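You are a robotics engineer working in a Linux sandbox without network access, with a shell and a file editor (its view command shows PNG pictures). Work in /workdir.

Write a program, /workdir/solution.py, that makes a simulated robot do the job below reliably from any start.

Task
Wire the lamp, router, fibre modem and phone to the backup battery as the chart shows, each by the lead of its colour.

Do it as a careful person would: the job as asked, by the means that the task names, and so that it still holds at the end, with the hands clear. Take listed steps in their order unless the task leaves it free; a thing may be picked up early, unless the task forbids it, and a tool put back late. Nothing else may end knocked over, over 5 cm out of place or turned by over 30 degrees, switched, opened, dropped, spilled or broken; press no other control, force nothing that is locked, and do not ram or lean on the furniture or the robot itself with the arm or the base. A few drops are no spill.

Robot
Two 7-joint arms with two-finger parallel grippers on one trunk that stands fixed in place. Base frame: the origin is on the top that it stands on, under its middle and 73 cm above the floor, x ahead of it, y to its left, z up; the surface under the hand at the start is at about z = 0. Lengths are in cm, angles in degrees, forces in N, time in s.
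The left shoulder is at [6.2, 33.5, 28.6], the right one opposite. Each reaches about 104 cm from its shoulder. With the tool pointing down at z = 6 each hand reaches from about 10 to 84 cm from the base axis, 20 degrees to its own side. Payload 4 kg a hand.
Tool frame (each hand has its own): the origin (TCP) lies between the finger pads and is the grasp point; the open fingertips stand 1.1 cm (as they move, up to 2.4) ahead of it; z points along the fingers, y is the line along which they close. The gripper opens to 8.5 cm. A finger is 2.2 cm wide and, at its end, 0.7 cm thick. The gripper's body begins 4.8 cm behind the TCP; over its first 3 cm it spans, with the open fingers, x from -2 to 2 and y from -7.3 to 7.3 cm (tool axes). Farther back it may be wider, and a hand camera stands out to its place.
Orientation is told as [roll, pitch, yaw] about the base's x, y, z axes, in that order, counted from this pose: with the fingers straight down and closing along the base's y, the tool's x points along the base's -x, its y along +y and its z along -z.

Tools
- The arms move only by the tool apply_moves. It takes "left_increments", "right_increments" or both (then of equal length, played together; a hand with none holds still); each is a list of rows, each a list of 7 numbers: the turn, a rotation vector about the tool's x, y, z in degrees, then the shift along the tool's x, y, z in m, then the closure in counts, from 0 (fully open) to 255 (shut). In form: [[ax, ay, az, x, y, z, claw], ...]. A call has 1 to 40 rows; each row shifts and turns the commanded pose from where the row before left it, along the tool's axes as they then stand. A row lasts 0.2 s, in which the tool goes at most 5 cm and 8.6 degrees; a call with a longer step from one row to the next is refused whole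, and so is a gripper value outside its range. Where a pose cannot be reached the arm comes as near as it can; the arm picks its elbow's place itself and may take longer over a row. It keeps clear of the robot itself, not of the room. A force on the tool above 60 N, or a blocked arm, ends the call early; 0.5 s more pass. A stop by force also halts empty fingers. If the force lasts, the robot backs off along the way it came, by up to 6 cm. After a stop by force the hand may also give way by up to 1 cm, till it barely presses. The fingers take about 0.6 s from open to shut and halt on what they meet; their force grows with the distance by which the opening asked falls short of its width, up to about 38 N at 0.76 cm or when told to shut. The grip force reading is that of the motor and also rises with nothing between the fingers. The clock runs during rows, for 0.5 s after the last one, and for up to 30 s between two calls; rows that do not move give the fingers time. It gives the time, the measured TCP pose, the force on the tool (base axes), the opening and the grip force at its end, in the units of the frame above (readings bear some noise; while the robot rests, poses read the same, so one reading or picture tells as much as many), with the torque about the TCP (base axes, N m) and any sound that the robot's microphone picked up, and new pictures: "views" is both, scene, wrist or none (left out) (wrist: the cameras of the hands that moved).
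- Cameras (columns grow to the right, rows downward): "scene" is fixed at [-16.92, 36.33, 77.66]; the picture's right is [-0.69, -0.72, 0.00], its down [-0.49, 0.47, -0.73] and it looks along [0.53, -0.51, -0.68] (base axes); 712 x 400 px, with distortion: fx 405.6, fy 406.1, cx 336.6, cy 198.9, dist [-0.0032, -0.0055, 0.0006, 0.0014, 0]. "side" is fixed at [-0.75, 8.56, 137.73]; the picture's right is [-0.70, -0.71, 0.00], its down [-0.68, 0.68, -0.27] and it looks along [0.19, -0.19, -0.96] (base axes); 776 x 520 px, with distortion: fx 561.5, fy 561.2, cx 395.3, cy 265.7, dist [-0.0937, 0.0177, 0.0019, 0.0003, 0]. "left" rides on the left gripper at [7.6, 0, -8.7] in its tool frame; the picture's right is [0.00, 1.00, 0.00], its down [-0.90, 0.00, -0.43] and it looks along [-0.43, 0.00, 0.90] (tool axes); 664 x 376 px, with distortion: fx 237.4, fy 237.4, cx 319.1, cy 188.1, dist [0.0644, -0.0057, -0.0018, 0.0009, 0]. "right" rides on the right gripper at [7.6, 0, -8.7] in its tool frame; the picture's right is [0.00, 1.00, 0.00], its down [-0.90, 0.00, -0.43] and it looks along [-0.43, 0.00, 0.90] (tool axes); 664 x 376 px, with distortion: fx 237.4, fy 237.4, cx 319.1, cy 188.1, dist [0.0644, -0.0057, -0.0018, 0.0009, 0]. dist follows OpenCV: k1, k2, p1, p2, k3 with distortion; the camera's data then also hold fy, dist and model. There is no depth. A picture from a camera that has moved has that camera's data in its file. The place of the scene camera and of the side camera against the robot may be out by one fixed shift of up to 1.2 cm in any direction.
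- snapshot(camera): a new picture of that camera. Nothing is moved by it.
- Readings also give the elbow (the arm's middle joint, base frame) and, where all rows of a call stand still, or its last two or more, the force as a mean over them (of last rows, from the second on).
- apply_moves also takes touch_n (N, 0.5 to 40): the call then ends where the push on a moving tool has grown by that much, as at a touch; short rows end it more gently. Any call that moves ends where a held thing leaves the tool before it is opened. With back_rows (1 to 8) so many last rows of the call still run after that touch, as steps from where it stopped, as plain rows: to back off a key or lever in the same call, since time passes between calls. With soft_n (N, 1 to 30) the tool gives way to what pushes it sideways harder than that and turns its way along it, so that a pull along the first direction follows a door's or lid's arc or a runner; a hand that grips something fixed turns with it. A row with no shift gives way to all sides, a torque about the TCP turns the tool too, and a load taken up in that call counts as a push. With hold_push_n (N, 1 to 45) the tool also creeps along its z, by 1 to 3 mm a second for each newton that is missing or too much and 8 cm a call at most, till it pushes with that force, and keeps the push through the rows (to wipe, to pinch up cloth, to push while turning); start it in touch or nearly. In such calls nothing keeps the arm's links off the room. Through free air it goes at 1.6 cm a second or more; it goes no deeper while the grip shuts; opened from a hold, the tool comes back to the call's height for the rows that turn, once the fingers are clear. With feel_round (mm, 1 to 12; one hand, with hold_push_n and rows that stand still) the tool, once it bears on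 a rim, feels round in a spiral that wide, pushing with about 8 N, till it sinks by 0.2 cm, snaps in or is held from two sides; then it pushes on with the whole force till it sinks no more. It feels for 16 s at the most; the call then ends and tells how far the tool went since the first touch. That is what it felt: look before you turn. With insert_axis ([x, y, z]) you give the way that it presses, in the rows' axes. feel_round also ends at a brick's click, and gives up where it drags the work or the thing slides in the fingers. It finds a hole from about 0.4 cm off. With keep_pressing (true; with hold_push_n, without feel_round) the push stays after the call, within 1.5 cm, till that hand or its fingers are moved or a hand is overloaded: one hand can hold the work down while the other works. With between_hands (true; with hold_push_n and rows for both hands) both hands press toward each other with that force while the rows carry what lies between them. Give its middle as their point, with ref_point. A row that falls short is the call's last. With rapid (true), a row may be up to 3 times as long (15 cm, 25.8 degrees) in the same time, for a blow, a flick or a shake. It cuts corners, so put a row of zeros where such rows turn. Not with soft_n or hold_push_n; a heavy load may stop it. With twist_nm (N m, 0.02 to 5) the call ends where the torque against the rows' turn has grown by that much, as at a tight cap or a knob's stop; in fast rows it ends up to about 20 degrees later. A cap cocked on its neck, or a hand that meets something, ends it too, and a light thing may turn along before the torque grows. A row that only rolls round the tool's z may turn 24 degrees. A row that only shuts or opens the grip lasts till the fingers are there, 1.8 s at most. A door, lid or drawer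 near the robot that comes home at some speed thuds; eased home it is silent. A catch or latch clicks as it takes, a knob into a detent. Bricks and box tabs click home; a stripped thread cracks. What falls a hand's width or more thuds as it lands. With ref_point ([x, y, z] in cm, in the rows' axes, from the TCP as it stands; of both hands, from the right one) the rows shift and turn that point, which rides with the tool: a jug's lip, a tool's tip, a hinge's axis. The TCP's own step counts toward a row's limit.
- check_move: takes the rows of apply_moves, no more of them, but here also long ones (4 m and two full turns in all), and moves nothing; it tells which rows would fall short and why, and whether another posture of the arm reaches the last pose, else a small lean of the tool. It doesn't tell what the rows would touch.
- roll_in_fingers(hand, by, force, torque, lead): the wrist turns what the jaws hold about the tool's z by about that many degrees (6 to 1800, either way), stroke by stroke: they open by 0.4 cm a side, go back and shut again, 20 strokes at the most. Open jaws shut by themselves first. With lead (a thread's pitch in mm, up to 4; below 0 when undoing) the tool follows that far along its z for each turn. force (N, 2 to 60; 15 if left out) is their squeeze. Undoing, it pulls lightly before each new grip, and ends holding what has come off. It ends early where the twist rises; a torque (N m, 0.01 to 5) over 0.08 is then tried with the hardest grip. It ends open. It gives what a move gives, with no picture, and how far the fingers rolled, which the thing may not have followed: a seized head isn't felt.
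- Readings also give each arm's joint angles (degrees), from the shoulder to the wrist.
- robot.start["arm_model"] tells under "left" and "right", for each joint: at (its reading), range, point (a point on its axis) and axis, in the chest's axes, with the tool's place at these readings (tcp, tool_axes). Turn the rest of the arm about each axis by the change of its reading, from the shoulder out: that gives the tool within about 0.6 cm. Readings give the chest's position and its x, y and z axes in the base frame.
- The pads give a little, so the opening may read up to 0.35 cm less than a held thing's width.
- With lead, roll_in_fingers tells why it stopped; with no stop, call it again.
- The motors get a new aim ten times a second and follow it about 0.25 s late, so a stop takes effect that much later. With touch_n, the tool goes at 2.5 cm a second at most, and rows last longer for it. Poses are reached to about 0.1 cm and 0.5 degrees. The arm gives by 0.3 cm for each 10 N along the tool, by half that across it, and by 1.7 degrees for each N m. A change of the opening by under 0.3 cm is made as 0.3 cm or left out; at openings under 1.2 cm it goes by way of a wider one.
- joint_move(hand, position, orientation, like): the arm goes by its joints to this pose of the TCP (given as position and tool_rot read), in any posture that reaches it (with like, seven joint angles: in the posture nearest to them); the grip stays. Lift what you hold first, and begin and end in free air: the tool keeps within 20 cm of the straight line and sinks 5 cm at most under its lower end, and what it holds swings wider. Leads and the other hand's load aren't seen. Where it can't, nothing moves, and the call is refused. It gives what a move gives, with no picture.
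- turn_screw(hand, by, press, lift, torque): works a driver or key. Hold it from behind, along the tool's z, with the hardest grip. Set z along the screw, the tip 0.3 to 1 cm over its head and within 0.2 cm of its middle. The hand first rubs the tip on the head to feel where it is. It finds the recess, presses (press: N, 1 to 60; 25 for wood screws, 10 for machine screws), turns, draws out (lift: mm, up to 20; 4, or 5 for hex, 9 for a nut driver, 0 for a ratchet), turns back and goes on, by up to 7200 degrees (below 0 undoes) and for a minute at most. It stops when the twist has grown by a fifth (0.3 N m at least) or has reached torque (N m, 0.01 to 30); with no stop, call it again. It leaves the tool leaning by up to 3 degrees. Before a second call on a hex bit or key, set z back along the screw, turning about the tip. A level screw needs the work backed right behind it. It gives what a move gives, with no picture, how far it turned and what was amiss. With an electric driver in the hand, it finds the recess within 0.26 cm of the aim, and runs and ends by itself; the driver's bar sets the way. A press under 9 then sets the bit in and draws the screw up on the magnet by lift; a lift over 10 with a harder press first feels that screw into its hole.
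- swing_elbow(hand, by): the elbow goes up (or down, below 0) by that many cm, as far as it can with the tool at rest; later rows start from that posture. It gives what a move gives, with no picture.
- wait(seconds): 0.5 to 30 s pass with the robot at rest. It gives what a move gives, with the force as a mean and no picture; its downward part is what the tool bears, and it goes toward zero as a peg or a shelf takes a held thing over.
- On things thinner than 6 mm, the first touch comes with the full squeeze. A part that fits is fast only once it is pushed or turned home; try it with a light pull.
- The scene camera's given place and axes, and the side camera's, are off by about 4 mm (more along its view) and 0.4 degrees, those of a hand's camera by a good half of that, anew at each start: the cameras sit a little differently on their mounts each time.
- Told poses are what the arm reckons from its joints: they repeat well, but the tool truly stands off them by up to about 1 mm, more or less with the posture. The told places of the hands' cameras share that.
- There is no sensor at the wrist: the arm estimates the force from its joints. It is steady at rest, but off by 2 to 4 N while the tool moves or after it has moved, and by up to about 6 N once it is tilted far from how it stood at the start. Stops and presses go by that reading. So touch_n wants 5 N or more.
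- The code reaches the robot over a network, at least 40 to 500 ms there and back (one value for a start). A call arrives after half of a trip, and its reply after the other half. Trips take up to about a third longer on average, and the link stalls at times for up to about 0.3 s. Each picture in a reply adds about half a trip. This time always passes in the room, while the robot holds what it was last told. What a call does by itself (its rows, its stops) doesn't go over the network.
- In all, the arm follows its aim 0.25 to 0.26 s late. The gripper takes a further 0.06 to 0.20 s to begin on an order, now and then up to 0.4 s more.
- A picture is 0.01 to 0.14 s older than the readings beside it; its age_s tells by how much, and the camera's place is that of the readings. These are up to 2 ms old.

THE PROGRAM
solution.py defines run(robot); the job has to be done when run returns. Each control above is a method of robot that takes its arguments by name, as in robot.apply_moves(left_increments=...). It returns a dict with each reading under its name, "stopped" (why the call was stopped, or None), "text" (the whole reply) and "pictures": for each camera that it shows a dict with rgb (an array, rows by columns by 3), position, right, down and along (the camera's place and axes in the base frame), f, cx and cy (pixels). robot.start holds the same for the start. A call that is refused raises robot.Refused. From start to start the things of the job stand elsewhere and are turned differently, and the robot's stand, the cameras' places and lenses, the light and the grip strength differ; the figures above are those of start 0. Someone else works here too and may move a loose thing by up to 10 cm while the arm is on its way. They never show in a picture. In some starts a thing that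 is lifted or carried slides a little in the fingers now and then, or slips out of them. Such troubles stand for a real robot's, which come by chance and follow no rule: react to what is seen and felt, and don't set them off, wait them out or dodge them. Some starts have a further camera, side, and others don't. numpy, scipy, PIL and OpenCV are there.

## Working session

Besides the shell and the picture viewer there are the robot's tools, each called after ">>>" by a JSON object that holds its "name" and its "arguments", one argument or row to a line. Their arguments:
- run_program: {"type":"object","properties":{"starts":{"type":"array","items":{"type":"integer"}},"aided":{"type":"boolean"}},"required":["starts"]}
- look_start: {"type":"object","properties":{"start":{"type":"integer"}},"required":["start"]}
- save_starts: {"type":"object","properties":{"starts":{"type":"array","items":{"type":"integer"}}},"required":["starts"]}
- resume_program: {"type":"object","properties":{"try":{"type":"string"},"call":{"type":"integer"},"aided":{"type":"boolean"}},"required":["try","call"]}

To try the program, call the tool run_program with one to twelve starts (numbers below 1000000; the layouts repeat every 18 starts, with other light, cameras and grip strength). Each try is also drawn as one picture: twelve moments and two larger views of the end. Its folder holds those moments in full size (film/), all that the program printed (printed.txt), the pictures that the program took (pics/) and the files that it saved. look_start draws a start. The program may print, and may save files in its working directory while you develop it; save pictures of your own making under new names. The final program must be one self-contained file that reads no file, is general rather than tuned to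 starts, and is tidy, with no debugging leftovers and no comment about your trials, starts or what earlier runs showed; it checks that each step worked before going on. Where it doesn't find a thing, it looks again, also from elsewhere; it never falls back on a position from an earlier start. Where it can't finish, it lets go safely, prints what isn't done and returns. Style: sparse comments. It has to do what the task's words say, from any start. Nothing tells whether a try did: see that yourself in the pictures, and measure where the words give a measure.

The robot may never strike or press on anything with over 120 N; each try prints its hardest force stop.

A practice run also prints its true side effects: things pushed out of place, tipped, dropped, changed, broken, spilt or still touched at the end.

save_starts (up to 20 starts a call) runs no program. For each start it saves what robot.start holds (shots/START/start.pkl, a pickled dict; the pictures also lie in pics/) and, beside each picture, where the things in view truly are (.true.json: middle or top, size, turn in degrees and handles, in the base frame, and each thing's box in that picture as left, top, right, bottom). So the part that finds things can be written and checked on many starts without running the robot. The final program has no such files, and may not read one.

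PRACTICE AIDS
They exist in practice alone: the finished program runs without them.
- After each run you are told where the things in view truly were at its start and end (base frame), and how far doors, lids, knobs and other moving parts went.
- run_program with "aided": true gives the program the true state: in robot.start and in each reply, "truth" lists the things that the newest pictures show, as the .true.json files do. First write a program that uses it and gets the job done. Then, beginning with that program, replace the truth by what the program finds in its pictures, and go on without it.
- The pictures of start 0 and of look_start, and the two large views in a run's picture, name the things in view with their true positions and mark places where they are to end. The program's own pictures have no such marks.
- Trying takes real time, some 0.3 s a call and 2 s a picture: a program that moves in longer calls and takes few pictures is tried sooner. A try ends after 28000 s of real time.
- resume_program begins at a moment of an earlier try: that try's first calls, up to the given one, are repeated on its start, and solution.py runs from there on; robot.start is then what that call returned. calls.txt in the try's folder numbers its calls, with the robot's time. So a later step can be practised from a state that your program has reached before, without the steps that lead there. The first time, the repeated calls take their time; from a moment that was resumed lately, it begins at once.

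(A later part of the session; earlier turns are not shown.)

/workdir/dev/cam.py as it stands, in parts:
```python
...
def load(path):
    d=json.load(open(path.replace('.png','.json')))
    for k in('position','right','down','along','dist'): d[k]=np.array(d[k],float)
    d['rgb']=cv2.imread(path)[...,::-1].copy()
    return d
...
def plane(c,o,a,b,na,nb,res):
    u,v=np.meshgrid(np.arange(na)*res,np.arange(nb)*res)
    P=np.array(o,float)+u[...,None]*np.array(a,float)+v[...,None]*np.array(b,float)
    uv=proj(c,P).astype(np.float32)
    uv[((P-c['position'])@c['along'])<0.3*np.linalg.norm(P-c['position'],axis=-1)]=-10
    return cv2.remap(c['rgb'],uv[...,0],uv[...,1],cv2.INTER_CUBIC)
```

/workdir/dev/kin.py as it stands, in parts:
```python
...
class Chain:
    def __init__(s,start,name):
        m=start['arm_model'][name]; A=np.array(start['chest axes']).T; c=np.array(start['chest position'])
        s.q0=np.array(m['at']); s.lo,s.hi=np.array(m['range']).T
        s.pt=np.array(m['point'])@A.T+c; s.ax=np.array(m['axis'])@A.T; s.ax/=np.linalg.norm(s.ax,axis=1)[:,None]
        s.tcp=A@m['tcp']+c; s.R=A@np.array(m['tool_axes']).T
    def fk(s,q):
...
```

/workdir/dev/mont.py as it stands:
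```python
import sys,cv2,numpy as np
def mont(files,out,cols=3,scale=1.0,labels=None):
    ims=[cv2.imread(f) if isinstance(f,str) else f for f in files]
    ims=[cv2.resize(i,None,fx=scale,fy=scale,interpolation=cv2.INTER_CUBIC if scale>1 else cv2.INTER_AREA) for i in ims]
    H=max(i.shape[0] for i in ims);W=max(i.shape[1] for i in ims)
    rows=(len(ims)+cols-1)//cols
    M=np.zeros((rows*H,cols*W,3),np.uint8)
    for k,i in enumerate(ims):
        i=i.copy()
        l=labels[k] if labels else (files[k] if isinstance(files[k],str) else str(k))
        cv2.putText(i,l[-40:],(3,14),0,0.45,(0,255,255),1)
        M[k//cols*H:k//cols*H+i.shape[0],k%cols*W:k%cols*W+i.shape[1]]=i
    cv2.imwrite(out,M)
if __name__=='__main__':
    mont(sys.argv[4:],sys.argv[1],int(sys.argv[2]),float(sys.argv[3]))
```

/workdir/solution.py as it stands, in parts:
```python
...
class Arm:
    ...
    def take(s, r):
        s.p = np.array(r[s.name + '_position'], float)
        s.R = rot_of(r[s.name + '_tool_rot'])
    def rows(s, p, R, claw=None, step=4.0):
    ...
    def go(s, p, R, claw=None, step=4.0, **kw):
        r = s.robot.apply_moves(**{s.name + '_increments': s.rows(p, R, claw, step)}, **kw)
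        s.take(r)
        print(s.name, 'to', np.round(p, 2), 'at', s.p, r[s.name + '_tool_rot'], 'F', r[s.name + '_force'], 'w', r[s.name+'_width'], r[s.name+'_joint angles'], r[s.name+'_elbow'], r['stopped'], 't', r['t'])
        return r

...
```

View /workdir/view/a.png

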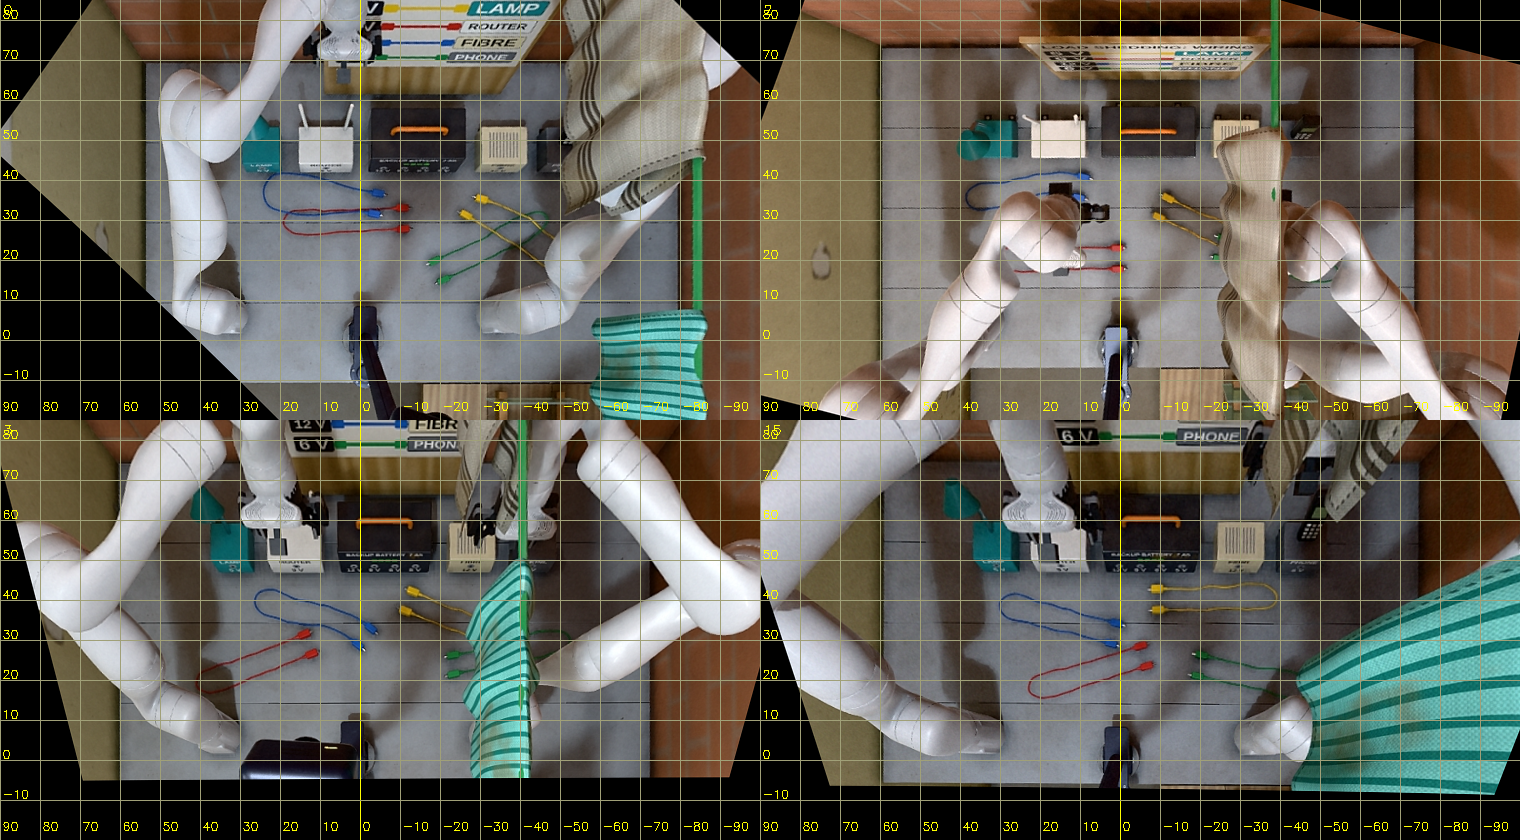

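```bash
cd /workdir; python3 - <<'E'
import sys; sys.path.insert(0,'dev')
from cam import *
from mont import mont
ims=[];lab=[]
for s,k,y in [(3,'side',-19),(6,'side',-25.5),(7,'side',-20),(12,'scene',-20),(10,'scene',-19),(0,'side',-25.5)]:
    c=load(f'shots/{s}/pics/000_{k}.png')
    im=plane(c,[-40,y,110],[1,0,0],[0,0,-1],480,280,0.25)[...,::-1].copy()
    for x in range(-40,80,10):
        u=int((x+40)*4); cv2.line(im,(u,0),(u,419),(120,160,160),1); cv2.putText(im,str(x),(u+2,275),0,0.4,(0,255,255))
    for z in range(40,110,10):
        v=int((110-z)*4); cv2.line(im,(0,v),(759,v),(120,160,160),1); cv2.putText(im,str(z),(2,v-2),0,0.4,(0,255,255))
    ims.append(im);lab.append(f'{s} {c["position"].round()}')
mont(ims,'view/a.png',3,1,lab)
E
```

```text
(no output)
```

View /workdir/view/a.png

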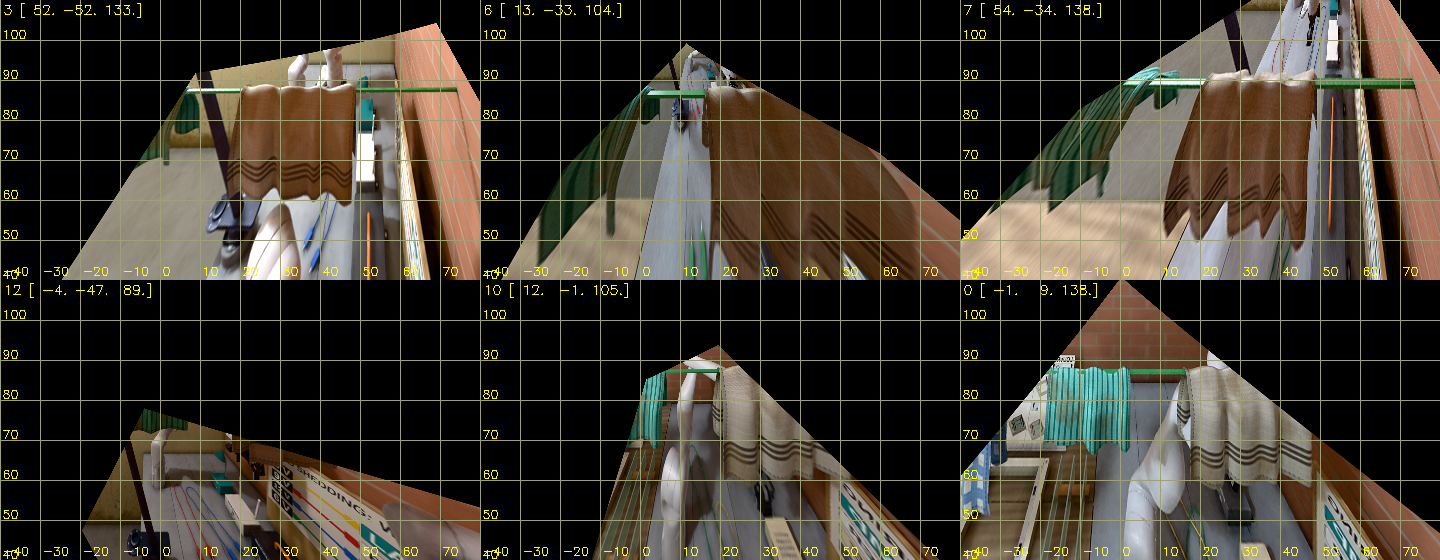

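```bash
cd /workdir; grep -E '^left to' runs/003_start0/printed.txt | sed -n '6,9p;27,37p' | cut -c1-200; grep -v -E '^(right_|chest|left_|left to|t:|\[|left joints)' runs/003_start0/printed.txt | sort | uniq -c
```

```text
left to [ 30.32 -26.23   6.64] at [ 30.44 -26.2    6.69] [-0.2, -12.0, 61.9] F [-0.3, -1.6, 0.4] w 3.53 [69.8, 65.5, -6.2, 41.8, 14.4, 81.6, 42.1] [19.7, -2.7, 46.1] None t 15.7
left to [ 30.32 -26.23   6.64] at [ 30.31 -26.25   6.67] [-0.2, -12.0, 62.3] F [-0.4, -1.8, -0.1] w 3.53 [69.9, 65.5, -6.2, 41.6, 14.3, 81.7, 41.7] [19.69, -2.78, 46.1] None t 16.6
left to [ 30.32 -26.23   6.64] at [ 30.29 -26.26   6.59] [0.3, -12.1, 61.7] F [-0.3, -2.4, 0.7] w 3.53 [69.8, 66.0, -6.3, 40.8, 14.3, 82.5, 42.4] [19.82, -2.91, 45.79] None t 17.6
left to [ 30.32 -26.23   2.64] at [ 30.25 -26.25   2.65] [0.0, -11.7, 62.2] F [-2.2, -1.8, 0.0] w 3.53 [69.7, 68.1, -6.2, 43.6, 14.4, 77.2, 41.1] [20.0, -3.39, 44.4] None t 19.2
left to [ 34.8  -20.29  17.05] at [ 34.82 -20.23  17.08] [-0.3, -12.1, 0.0] F [-0.8, 0.2, -0.6] w 3.15 [56.6, 44.7, -21.0, 69.4, 28.6, 66.2, 97.4] [22.7, 8.7, 58.61] None t 46.0
left to [ 34.53 -30.18  14.64] at [ 34.55 -28.31  14.98] [0.1, -11.8, 60.7] F [-0.8, -2.4, -0.7] w 3.5 [68.9, 75.8, -5.9, 2.8, 15.3, 109.0, 52.6] [21.2, -4.79, 39.0] None t 49.1
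left to [ 34.53 -30.18   6.64] at [ 34.55 -28.89  11.2 ] [-0.2, -11.5, 66.8] F [-0.1, -1.6, -0.3] w 3.5 [68.7, 79.6, -16.0, 1.1, 24.5, 107.2, 46.1] [21.52, -5.31, 36.29] None t 53.7
left to [ 34.53 -30.18   6.64] at [ 34.4  -29.13  10.08] [-0.4, -11.5, 68.4] F [-0.8, -2.1, -1.1] w 3.5 [68.9, 80.5, -15.9, 1.1, 24.3, 106.4, 44.3] [21.5, -5.5, 35.71] None t 54.5
left to [ 34.53 -30.18   6.64] at [ 34.43 -29.25   8.91] [-0.7, -11.3, 70.7] F [-1.3, -2.4, -1.6] w 3.5 [68.5, 80.4, -16.1, 3.8, 24.0, 104.2, 41.3] [21.7, -5.4, 35.81] None t 55.8
left to [ 34.53 -30.18   2.64] at [ 34.42 -29.62   5.05] [-0.9, -11.6, 72.4] F [-1.6, -0.7, 0.0] w 3.5 [69.0, 84.1, -3.0, 1.7, 11.1, 102.7, 39.8] [21.49, -5.9, 33.02] None t 58.6
left to [ 34.53 -30.18   2.64] at [ 34.37 -29.65   3.86] [-0.6, -11.4, 73.2] F [0.3, -0.4, -0.6] w 3.5 [68.8, 84.4, -2.4, 3.0, 10.0, 101.2, 38.8] [21.61, -5.8, 32.71] None t 60.0
left to [ 34.53 -30.18   2.64] at [ 34.39 -29.71   3.23] [-0.7, -11.3, 73.7] F [0.1, -0.3, -0.8] w 3.5 [68.8, 85.2, -0.9, 2.2, 8.5, 101.2, 38.4] [21.61, -5.89, 32.1] None t 61.3
left to [ 34.53 -30.18  10.64] at [ 34.31 -29.66   4.59] [-0.7, -11.3, 73.7] F [-0.5, -1.2, -1.1] w 1.6 [68.9, 84.6, -0.8, 1.1, 8.4, 102.8, 38.6] [21.6, -5.88, 32.61] None t 64.4
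left to [33.1  24.6  10.26] at [33.02 24.58 10.12] [0.0, -11.9, 0.2] F [-0.8, -2.2, -0.7] w 1.6 [8.6, 14.9, -15.8, 142.9, 37.3, 14.7, 120.7] [16.61, 32.01, 69.3] None t 69.0
left to [36.1  24.6   5.26] at [36.13 24.68  5.28] [-0.2, -11.9, 0.0] F [-1.0, -1.6, 0.3] w 1.6 [23.5, 26.1, 6.1, 142.0, 52.4, 1.0, 109.4] [23.31, 26.11, 66.31] None t 70.4
      1 right to [ 30 -58  30] at [ 30.08 -57.97  30.09] [0.0, 0.0, 0.0] F [-0.2, 0.5, -2.0] w 8.51 [7.4, 9.2, 62.8, 102.4, -8.5, 73.5, -122.5] [13.29, -32.91, 70.0] None t 2.6
      1 seat [ 39.20080955 -20.07         5.25553208]
      1 seat [39.10080955 24.6         5.25553208]
      1 stopped in row 13 (left hand): the force on the tool changed by as much as was asked; the commanded pose now lies on the row's line, as far along as the tool got
```

```bash
cd /workdir; cat > dev/p1_core.py <<'E'
"""Wires four devices to the backup battery as the wall chart shows.

Lengths are in cm and angles in degrees. A pose is [x, y, z, roll, pitch, yaw].
"""
import itertools

import cv2
import numpy as np
from scipy import ndimage
from scipy.optimize import least_squares, linear_sum_assignment
from scipy.spatial.transform import Rotation

DOWN = np.diag([-1.0, 1.0, -1.0])
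UP = np.array([0.0, 0.0, 1.0])
WRIST = 30.95  # from the wrist's centre to the TCP
HIGH = 31.0  # a TCP this high clears every device


class Setback(Exception):
    """A step did not work out."""


def axes_of(pose):
    return Rotation.from_euler("xyz", np.asarray(pose, float)[..., 3:], degrees=True).as_matrix() @ DOWN


def heading(yaw):
    return np.array([np.cos(np.radians(yaw)), np.sin(np.radians(yaw)), 0.0])


def wrap(angle):
    return (np.asarray(angle) + 180.0) % 360.0 - 180.0


def unit(v):
    return v / np.linalg.norm(v, axis=-1, keepdims=True)


def shifted(pose, by):
    return np.r_[pose[:3] + by, pose[3:]]


def raised(pose, z):
    return np.r_[pose[:2], z, pose[3:]]


def between(poses, step, turn):
    """The poses after the first, filled in to steps no longer than those given."""
    out = []
    for a, b in zip(poses, poses[1:]):
        n = max(np.linalg.norm((b - a)[:3]) / step, np.linalg.norm((b - a)[3:]) / turn, 1)
        out += list(np.linspace(a, b, int(np.ceil(n)) + 1)[1:])
    return out


class View:
    """A picture with its camera; mount is a correction (shift, turn) in the camera's own axes."""

    def __init__(self, picture, mount=np.zeros(6)):
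        self.picture = picture
        self.rgb = np.asarray(picture["rgb"])
        told = np.array([picture["right"], picture["down"], picture["along"]], float)
        self.axes = Rotation.from_rotvec(mount[3:], degrees=True).as_matrix() @ told
        self.position = np.array(picture["position"], float) + mount[:3] @ told
        self.focal = np.array([picture["f"], picture.get("fy", picture["f"])], float)
        self.centre = np.array([picture["cx"], picture["cy"]], float)
        self.dist = np.array(picture.get("dist", np.zeros(5)), float)

    def project(self, points):
        """Pixels of points; those behind the camera or far to its side fall outside the picture."""
        q = (np.asarray(points, float) - self.position) @ self.axes.T
        depth = np.maximum(q[..., 2], 0.5 * np.hypot(q[..., 0], q[..., 1]) + 1e-6)
        x, y = q[..., 0] / depth, q[..., 1] / depth
        k1, k2, p1, p2, k3 = self.dist
        r = x * x + y * y
        g = 1 + r * (k1 + r * (k2 + r * k3))
        u = x * g + 2 * p1 * x * y + p2 * (r + 2 * x * x)
        v = y * g + p1 * (r + 2 * y * y) + 2 * p2 * x * y
        return np.stack([u, v], -1) * self.focal + self.centre

    def rays(self, pixels):
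        matrix = np.array([[self.focal[0], 0, self.centre[0]], [0, self.focal[1], self.centre[1]], [0, 0, 1]])
        flat = cv2.undistortPoints(np.asarray(pixels, float).reshape(-1, 1, 2), matrix, self.dist).reshape(-1, 2)
        return np.c_[flat, np.ones(len(flat))] @ self.axes

    def sample(self, image, points, outside=0):
        """The image's values at a two-dimensional array of points."""
        uv = self.project(points).astype(np.float32)
        return cv2.remap(image, uv[..., 0], uv[..., 1], cv2.INTER_LINEAR, borderValue=(outside,) * 3)


def grid(origin, across, down, columns, rows):
    """Points origin + column * across + row * down, as rows by columns by 3."""
    return origin + columns[None, :, None] * np.asarray(across) + rows[:, None, None] * np.asarray(down)


class Chain:
    """Kinematics of one arm, for many postures at a time."""

    def __init__(self, start, name):
        model = start["arm_model"][name]
        chest, origin = np.array(start["chest axes"], float), np.array(start["chest position"], float)
        self.at = np.array(model["at"], float)
        self.low, self.high = np.array(model["range"], float).T
        self.points = np.array(model["point"]) @ chest + origin
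        self.hinges = unit(np.array(model["axis"]) @ chest)
        self.tcp = np.array(model["tcp"]) @ chest + origin
        self.tool = (np.array(model["tool_axes"]) @ chest).T
        self.shoulder = self.points[1]
        _, tool, points, hinges = self.forward(np.zeros((1, 7)))
        self.upright = tool[0]
        self.sense = np.sign(hinges[0] @ [0, 1, 1])
        self.upper, self.fore = np.diff(points[0, [1, 3, 5], 2])

    def forward(self, q):
        frame, shift = np.tile(np.eye(3), (len(q), 1, 1)), np.zeros((len(q), 3))
        points, hinges = [], []
        for point, hinge, angle in zip(self.points, self.hinges, np.radians(q - self.at).T):
            points.append(frame @ point + shift)
            hinges.append(frame @ hinge)
            frame = frame @ Rotation.from_rotvec(np.outer(angle, hinge)).as_matrix()
            shift = points[-1] - frame @ point
        return frame @ self.tcp + shift, frame @ self.tool, np.stack(points, 1), np.stack(hinges, 1)

    def span(self, pose):
        return np.linalg.norm(pose[:3] - WRIST * axes_of(pose)[:, 2] - self.shoulder)

    def reaches(self, pose):
        return 26.0 < self.span(pose) < self.upper + self.fore - 1.5

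    def postures(self, pose, swivels):
        """Joint angles for a pose, with the elbow swung from the top by each of the swivels."""
        tool = axes_of(pose)
        line = pose[:3] - WRIST * tool[:, 2] - self.shoulder
        span, along = np.linalg.norm(line), unit(line)
        ahead = (self.upper**2 - self.fore**2 + span**2) / (2 * span)
        top = unit(UP - along * along[2])
        out = []
        for swivel in np.radians(swivels):
            side = top * np.cos(swivel) + np.cross(along, top) * np.sin(swivel)
            elbow = ahead * along + np.sqrt(max(self.upper**2 - ahead**2, 1.0)) * side
            upper, fore = unit(elbow), unit(line - elbow)
            hinge = unit(np.cross(upper, fore))
            a, b, c = Rotation.from_matrix(np.c_[np.cross(hinge, upper), hinge, upper]).as_euler("ZYZ", degrees=True)
            wrist = np.c_[np.cross(hinge, fore), hinge, fore].T @ tool @ self.upright.T
            rest = [np.degrees(np.arccos(upper @ fore)), *Rotation.from_matrix(wrist).as_euler("ZYZ", degrees=True)]
            out += [[a, b, c, *rest], [a + 180, -b, c + 180, *rest]]
        return wrap(np.array(out) * self.sense)

    def towards(self, q, pose):
        """The least change of the joints that brings the tool to a pose nearby."""
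        target = axes_of(pose)
        for _ in range(2):
            tcp, tool, points, hinges = self.forward(q)
            error = np.c_[(pose[:3] - tcp) / 30, Rotation.from_matrix(target @ tool.transpose(0, 2, 1)).as_rotvec()]
            rates = np.concatenate([np.cross(hinges, tcp[:, None] - points) / 30, hinges], 2)
            weights = np.linalg.solve(rates.transpose(0, 2, 1) @ rates + 1e-4 * np.eye(6), error[..., None])
            q = q + np.degrees(rates @ weights)[..., 0]
        return q, points

    def ease(self, q, poses):
        """The least margin of each posture along a path, from joint limits and the room; 1 is ample."""
        worst = np.full(len(q), 1.0)
        side = np.sign(self.shoulder[1])
        for pose in [poses[0]] + between(poses, 5.0, 12.0):
            q, points = self.towards(q, pose)
            limits = np.minimum(q - self.low, self.high - q) / [30, 20, 30, 4, 30, 12, 25]
            elbow = points[:, 3]
            room = np.c_[(np.where(side > 0, 47, 62) - side * elbow[:, 1]) / 5,
                         (np.hypot(elbow[:, 0], elbow[:, 1]) - 13) / 6,
                         (elbow[:, 2] - 28) / 8,
                         (np.abs(q[:, 5]) + 8) / 25]
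            worst = np.minimum(worst, np.c_[limits, room].min(1))
        return worst


class Arm:
    def __init__(self, robot, name):
        self.robot, self.name = robot, name
        self.chain = Chain(robot.start, name)
        self.side = 1 if name == "left" else -1
        self.rest = np.array([32, 38, HIGH, 0, 0, 20.0] if self.side > 0 else [34, -56, HIGH, 0, 0, 0.0])
        self.mount = np.zeros(6)
        self.claw = 0
        self.aim = np.zeros(6)
        self.read(robot.start, True)

    def read(self, reply, adopt=False):
        """Takes in a reply. The aim follows the readings only after a stop or a miss."""
        self.pose = np.r_[reply[self.name + "_position"], reply[self.name + "_tool_rot"]].astype(float)
        self.pose[5] = self.aim[5] + wrap(self.pose[5] - self.aim[5])
        self.joints = np.array(reply[self.name + "_joint angles"], float)
        self.force = np.array(reply[self.name + "_force"], float)
        self.width = reply[self.name + "_width"]
        self.stopped = reply["stopped"]
        if adopt or self.stopped or self.off(self.aim) > 0.6:
            self.aim = self.pose.copy()

    def off(self, pose):
        return max(np.linalg.norm((self.pose - pose)[:3]), np.linalg.norm(wrap((self.pose - pose)[3:])) / 4)

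    def rows(self, poses):
        out = []
        for a, b in zip([self.aim] + poses, poses):
            frame = axes_of(a)
            turn = Rotation.from_matrix(frame.T @ axes_of(b)).as_rotvec(degrees=True)
            out.append([float(v) for v in (*turn, *((b - a)[:3] @ frame / 100), self.claw)])
        return out

    def play(self, poses, **options):
        reply = self.robot.apply_moves(**{self.name + "_increments": self.rows(poses)}, **options)
        self.aim = poses[-1].copy()
        self.read(reply)
        trace(self, 'play', poses[-1], reply, options)  # DEV
        return reply

    def move(self, *poses, step=4.0, **options):
        """Goes straight from pose to pose, and tells whether it arrived."""
        path = between([self.aim, *poses], step, 7.0)
        for i in range(0, len(path), 40):
            self.play(path[i:i + 40], **options)
            if self.stopped:
                return False
        return self.off(poses[-1]) < 0.6

    def go(self, *poses, **options):
        if not self.move(*poses, **options):
            raise Setback(self.stopped or f"the {self.name} hand fell short")

    def jaws(self, opening):
        self.claw = claw_for(opening)
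        self.play([self.aim])

    def look(self):
        return View(self.robot.snapshot(camera=self.name)["pictures"][self.name], self.mount)

    def posture_for(self, poses):
        """The best posture in which to begin a path, and its margin."""
        if not all(self.chain.reaches(pose) for pose in poses):
            return None, -1.0
        swivels = np.arange(-60, 61, 15)
        q = self.chain.postures(poses[0], swivels)
        ease = self.chain.ease(q, poses)
        best = np.argmax(ease - np.abs(q - self.joints).sum(1) / 3000 - np.abs(np.repeat(swivels, 2)) / 400)
        return q[best], ease[best]

    def staging(self, pose):
        """A high pose, turned like the one given, at which the arm may take a new posture."""
        return np.array([32.0, 6.0 if self.side > 0 else -12.0, HIGH, 0, 0, pose[5]])

    def take_posture(self, pose, like):
        if self.pose[2] < HIGH - 1:
            self.rise()
        try:
            reply = self.robot.joint_move(hand=self.name, position=pose[:3].tolist(),
                                          orientation=wrap(pose[3:]).tolist(), like=like.tolist())
        except self.robot.Refused as refusal:
            raise Setback(str(refusal))
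        self.aim = pose.copy()
        self.read(reply)
        trace(self, 'joint', pose, reply, like.round())  # DEV
        if self.off(pose) > 0.6:
            raise Setback(f"the {self.name} arm did not reach its posture")

    def rise(self):
        """Lifts the hand clear of the devices, nearer to its own shoulder where it is far out."""
        low = raised(self.aim, max(self.aim[2], 14.0))
        top = np.r_[min(low[0], 32.0), low[1], HIGH, 0, 0, low[5]]
        while self.chain.span(top) > 68:
            top[1] += self.side * 2.0
        self.move(*([low] if self.chain.reaches(low) else []), top)

    def prepare(self, poses, least=0.15):
        """Gets the arm ready to follow a path straight from where it then stands; returns the path's yaw turn."""
        turn = np.r_[np.zeros(5), 360 * np.round((self.aim[5] - poses[0][5]) / 360)]
        if self.pose[2] > 11 and self.chain.ease(self.joints[None], [self.aim - turn, *poses])[0] > 0.6:
            self.aim = self.aim - turn
            return
        staging = self.staging(poses[0])
        like, ease = self.posture_for([staging, *poses])
        if ease < least:
            raise Setback(f"the {self.name} arm has no posture for this path")
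        self.take_posture(staging, like)

    def park(self):
        if self.off(self.rest) > 2:
            self.take_posture(self.rest, self.posture_for([self.rest])[0])


def claw_for(opening):
    return float(np.clip(255 * (1 - opening / 8.55), 0, 255))


E
cat > dev/trace.py <<'E'
import pickle
def trace(arm, kind, pose, reply, extra):
    f = lambda v, n=1: ' '.join(f'{x:.{n}f}' for x in v)
    more = [l for l in reply['text'].split('\n') if l and not l.startswith(('left', 'right', 'chest', 't:'))]
    print(f"   t{reply['t']:.0f} {arm.name[0]} {kind} [{f(pose[:3],2)}|{f(pose[3:],0)}] err [{f((arm.pose-pose)[:3],2)}|{f(wrap(arm.pose-pose)[3:])}] F [{f(arm.force)}] w{arm.width} q[{f(arm.joints,0)}] {extra if len(extra) else ''} {more or ''}")


E
cat > dev/t_survey.py <<'E'
def run(robot):
    L, R = Arm(robot, 'left'), Arm(robot, 'right')
    R.park(); L.park()
    f, y = 44, -9
    P = lambda *a: np.array(a, float)
    for arm, poses in ((L, [P(36,8,40,0,-55,-20), P(30,2,22,0,-20,0), P(f-8,y+2,13,0,-20,-25), P(f-8,y+2,13,0,-20,35), P(f-5,y+26,15,0,-12,25), P(f-8,y+20,20,0,0,-10), P(30,4,30,0,15,0)]),
                       (R, [P(30,-12,22,0,-20,-10), P(f-8,y-2,13,0,-20,5), P(f-8,y-4,13,0,-20,-45), P(f-5,y-22,15,0,-12,-35), P(f-10,y-16,20,0,0,-20), P(30,-16,30,0,15,-20)])):
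        for i, p in enumerate(poses):
            try:
                arm.prepare([p]); arm.go(p); arm.look()
            except Setback as e: print('SETBACK', e)
        arm.park()
E
cat dev/p1_core.py dev/trace.py dev/t_survey.py > solution.py
python3 - <<'E'
import pickle,numpy as np,time
exec(open('solution.py').read())
class Rb: start=pickle.load(open('shots/3/start.pkl','rb'))
np.set_printoptions(precision=1,suppress=True,linewidth=150)
P = lambda *a: np.array(a, float)
for n in('left','right'):
    a=Arm(Rb,n); print(a.chain.sense,a.chain.upper,a.chain.fore)
    q=a.chain.postures(a.pose,[-30,0,30]); print(q, a.chain.forward(q)[0]-a.pose[:3])
    t=time.time(); print('rest',a.posture_for([a.rest]),time.time()-t)
    f,y=44,-9
    for p in ([P(36,8,40,0,-55,-20), P(30,2,22,0,-20,0), P(f-8,y+2,13,0,-20,-25), P(f-8,y+2,13,0,-20,35), P(f-5,y+26,15,0,-12,25), P(f-8,y+20,20,0,0,-10), P(30,4,30,0,15,0)] if n=='left' else [P(30,-12,22,0,-20,-10), P(f-8,y-2,13,0,-20,5), P(f-8,y-4,13,0,-20,-45), P(f-5,y-22,15,0,-12,-35), P(f-10,y-16,20,0,0,-20), P(30,-16,30,0,15,-20)]):
        t=time.time(); print(p,a.posture_for([a.staging(p),p]),time.time()-t)
E
```

```text
[-1.  1.  1.  1.  1.  1.  1.] 42.07663352469591 31.429306331646444
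[[ -12.1   21.1  -74.4   82.4   20.3   91.6  119.4]
 [ 167.9  -21.1  105.6   82.4   20.3   91.6  119.4]
 [  38.7   10.     0.    82.4    0.    87.6  141.3]
 [-141.3  -10.  -180.    82.4    0.    87.6  141.3]
 [  89.4   21.1   74.4   82.4  -20.3   91.6  163.3]
 [ -90.6  -21.1 -105.6   82.4  -20.3   91.6  163.3]] [[-1.5  0.1  0.5]
 [-1.  -2.2  0.4]
 [-0.3 -0.6  0. ]
 [-1.7 -2.4  0. ]
 [ 0.6 -1.7 -0.4]
 [-1.7 -1.7 -0.4]]
rest (array([  63.8,   38.5,  120.9,  111.3,  -32.3,   90.8, -136.9]), np.float64(1.0)) 0.009855031967163086
[ 36.   8.  40.   0. -55. -20.] (array([ 46.8,  10. ,   0. ,  94.9,  -0. ,  75.1, 153.2]), np.float64(0.8327154458576433)) 0.02001786231994629
[ 30.   2.  22.   0. -20.   0.] (array([ 46.8,  10. ,   0. ,  94.9,   0. ,  75.1, 133.2]), np.float64(1.0)) 0.01586294174194336
[ 36.  -7.  13.   0. -20. -25.] (array([  6.2,  14.3, -51.5,  94.9,  11.5,  76.4, 145.4]), np.float64(1.0)) 0.01950240135192871
[ 36.  -7.  13.   0. -20.  35.] (array([46.8, 10. ,  0. , 94.9,  0. , 75.1, 98.2]), np.float64(0.9768155905361624)) 0.02029252052307129
[ 39.  17.  15.   0. -12.  25.] (array([ 46.8,  10. ,   0. ,  94.9,   0. ,  75.1, 108.2]), np.float64(1.0)) 0.018609285354614258
[ 36.  11.  20.   0.   0. -10.] (array([  6.2,  14.3, -51.5,  94.9,  11.5,  76.4, 130.4]), np.float64(1.0)) 0.015766143798828125
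[30.  4. 30.  0. 15.  0.] (array([ 46.8,  10. ,   0. ,  94.9,   0. ,  75.1, 133.2]), np.float64(1.0)) 0.013941287994384766
[ 1.  1. -1.  1. -1.  1. -1.] 42.077873360165896 31.44321752770145
[[  94.5   18.7  111.6   98.7  -17.3   88.3 -161.4]
 [ -85.5  -18.7  -68.4   98.7  -17.3   88.3 -161.4]
 [-173.2    3.2 -180.    98.7    0.1   84.5  173.2]
 [   6.8   -3.2   -0.    98.7    0.1   84.5  173.2]
 [ -81.    18.7 -111.6   98.7   17.5   88.4  147.9]
 [  99.   -18.7   68.4   98.7   17.5   88.4  147.9]] [[ 1.1  1.1 -0.4]
 [-1.3  0.9 -0.4]
 [-0.8  2.3  0. ]
 [-0.5 -0.   0. ]
 [-2.3  0.7  0.4]
 [-0.   1.1  0.4]]
rest (array([  92.1,  -12.8,  121.2,   97.6,   11.3,   75.9, -153. ]), np.float64(1.0)) 0.00937795639038086
[ 30. -12.  22.   0. -20. -10.] (array([ 39.2,   3.6,   0. , 102.3,  -0. ,  74.1, 130.8]), np.float64(1.0)) 0.013643026351928711
[ 36. -11.  13.   0. -20.   5.] (array([ 39.2,   3.6,   0. , 102.3,  -0. ,  74.1, 145.8]), np.float64(1.0)) 0.010158777236938477
[ 36. -13.  13.   0. -20. -45.] (array([ 39.2,   3.6,   0. , 102.3,  -0. ,  74.1,  95.8]), np.float64(1.0)) 0.019949913024902344
[ 39. -31.  15.   0. -12. -35.] (array([ 39.2,   3.6,   0. , 102.3,  -0. ,  74.1, 105.8]), np.float64(1.0)) 0.024318695068359375
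[ 34. -25.  20.   0.   0. -20.] (array([ 39.2,   3.6,  -0. , 102.3,  -0. ,  74.1, 120.8]), np.float64(1.0)) 0.020397663116455078
[ 30. -16.  30.   0.  15. -20.] (array([ 39.2,   3.6,  -0. , 102.3,  -0. ,  74.1, 120.8]), np.float64(1.0)) 0.013574838638305664
```

```bash
cd /workdir; python3 - <<'E'
s=open('dev/p1_core.py').read()
s=s.replace("""        self.rest = np.array([32, 38, HIGH, 0, 0, 20.0] if self.side > 0 else [34, -56, HIGH, 0, 0, 0.0])
""","""        self.rest = np.array([32.0, 38.0, HIGH] if self.side > 0 else [34.0, -56.0, HIGH])
""")
s=s.replace("""        if self.off(self.rest) > 2:
            self.take_posture(self.rest, self.posture_for([self.rest])[0])
""","""        if np.linalg.norm(self.pose[:3] - self.rest) < 2:
            return
        options = []
        for yaw in (-90, 0, 60) if self.side < 0 else (60, 100, -30):
            pose = np.r_[self.rest, 0, 0, yaw]
            like, ease = self.posture_for([pose])
            options.append((ease - np.abs(like - self.joints).sum() / 500, pose, like))
        self.take_posture(*max(options, key=lambda option: option[0])[1:])
""")
open('dev/p1_core.py','w').write(s)
E
cat dev/p1_core.py dev/trace.py dev/t_survey.py > solution.py
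```

```text
(no output)
```

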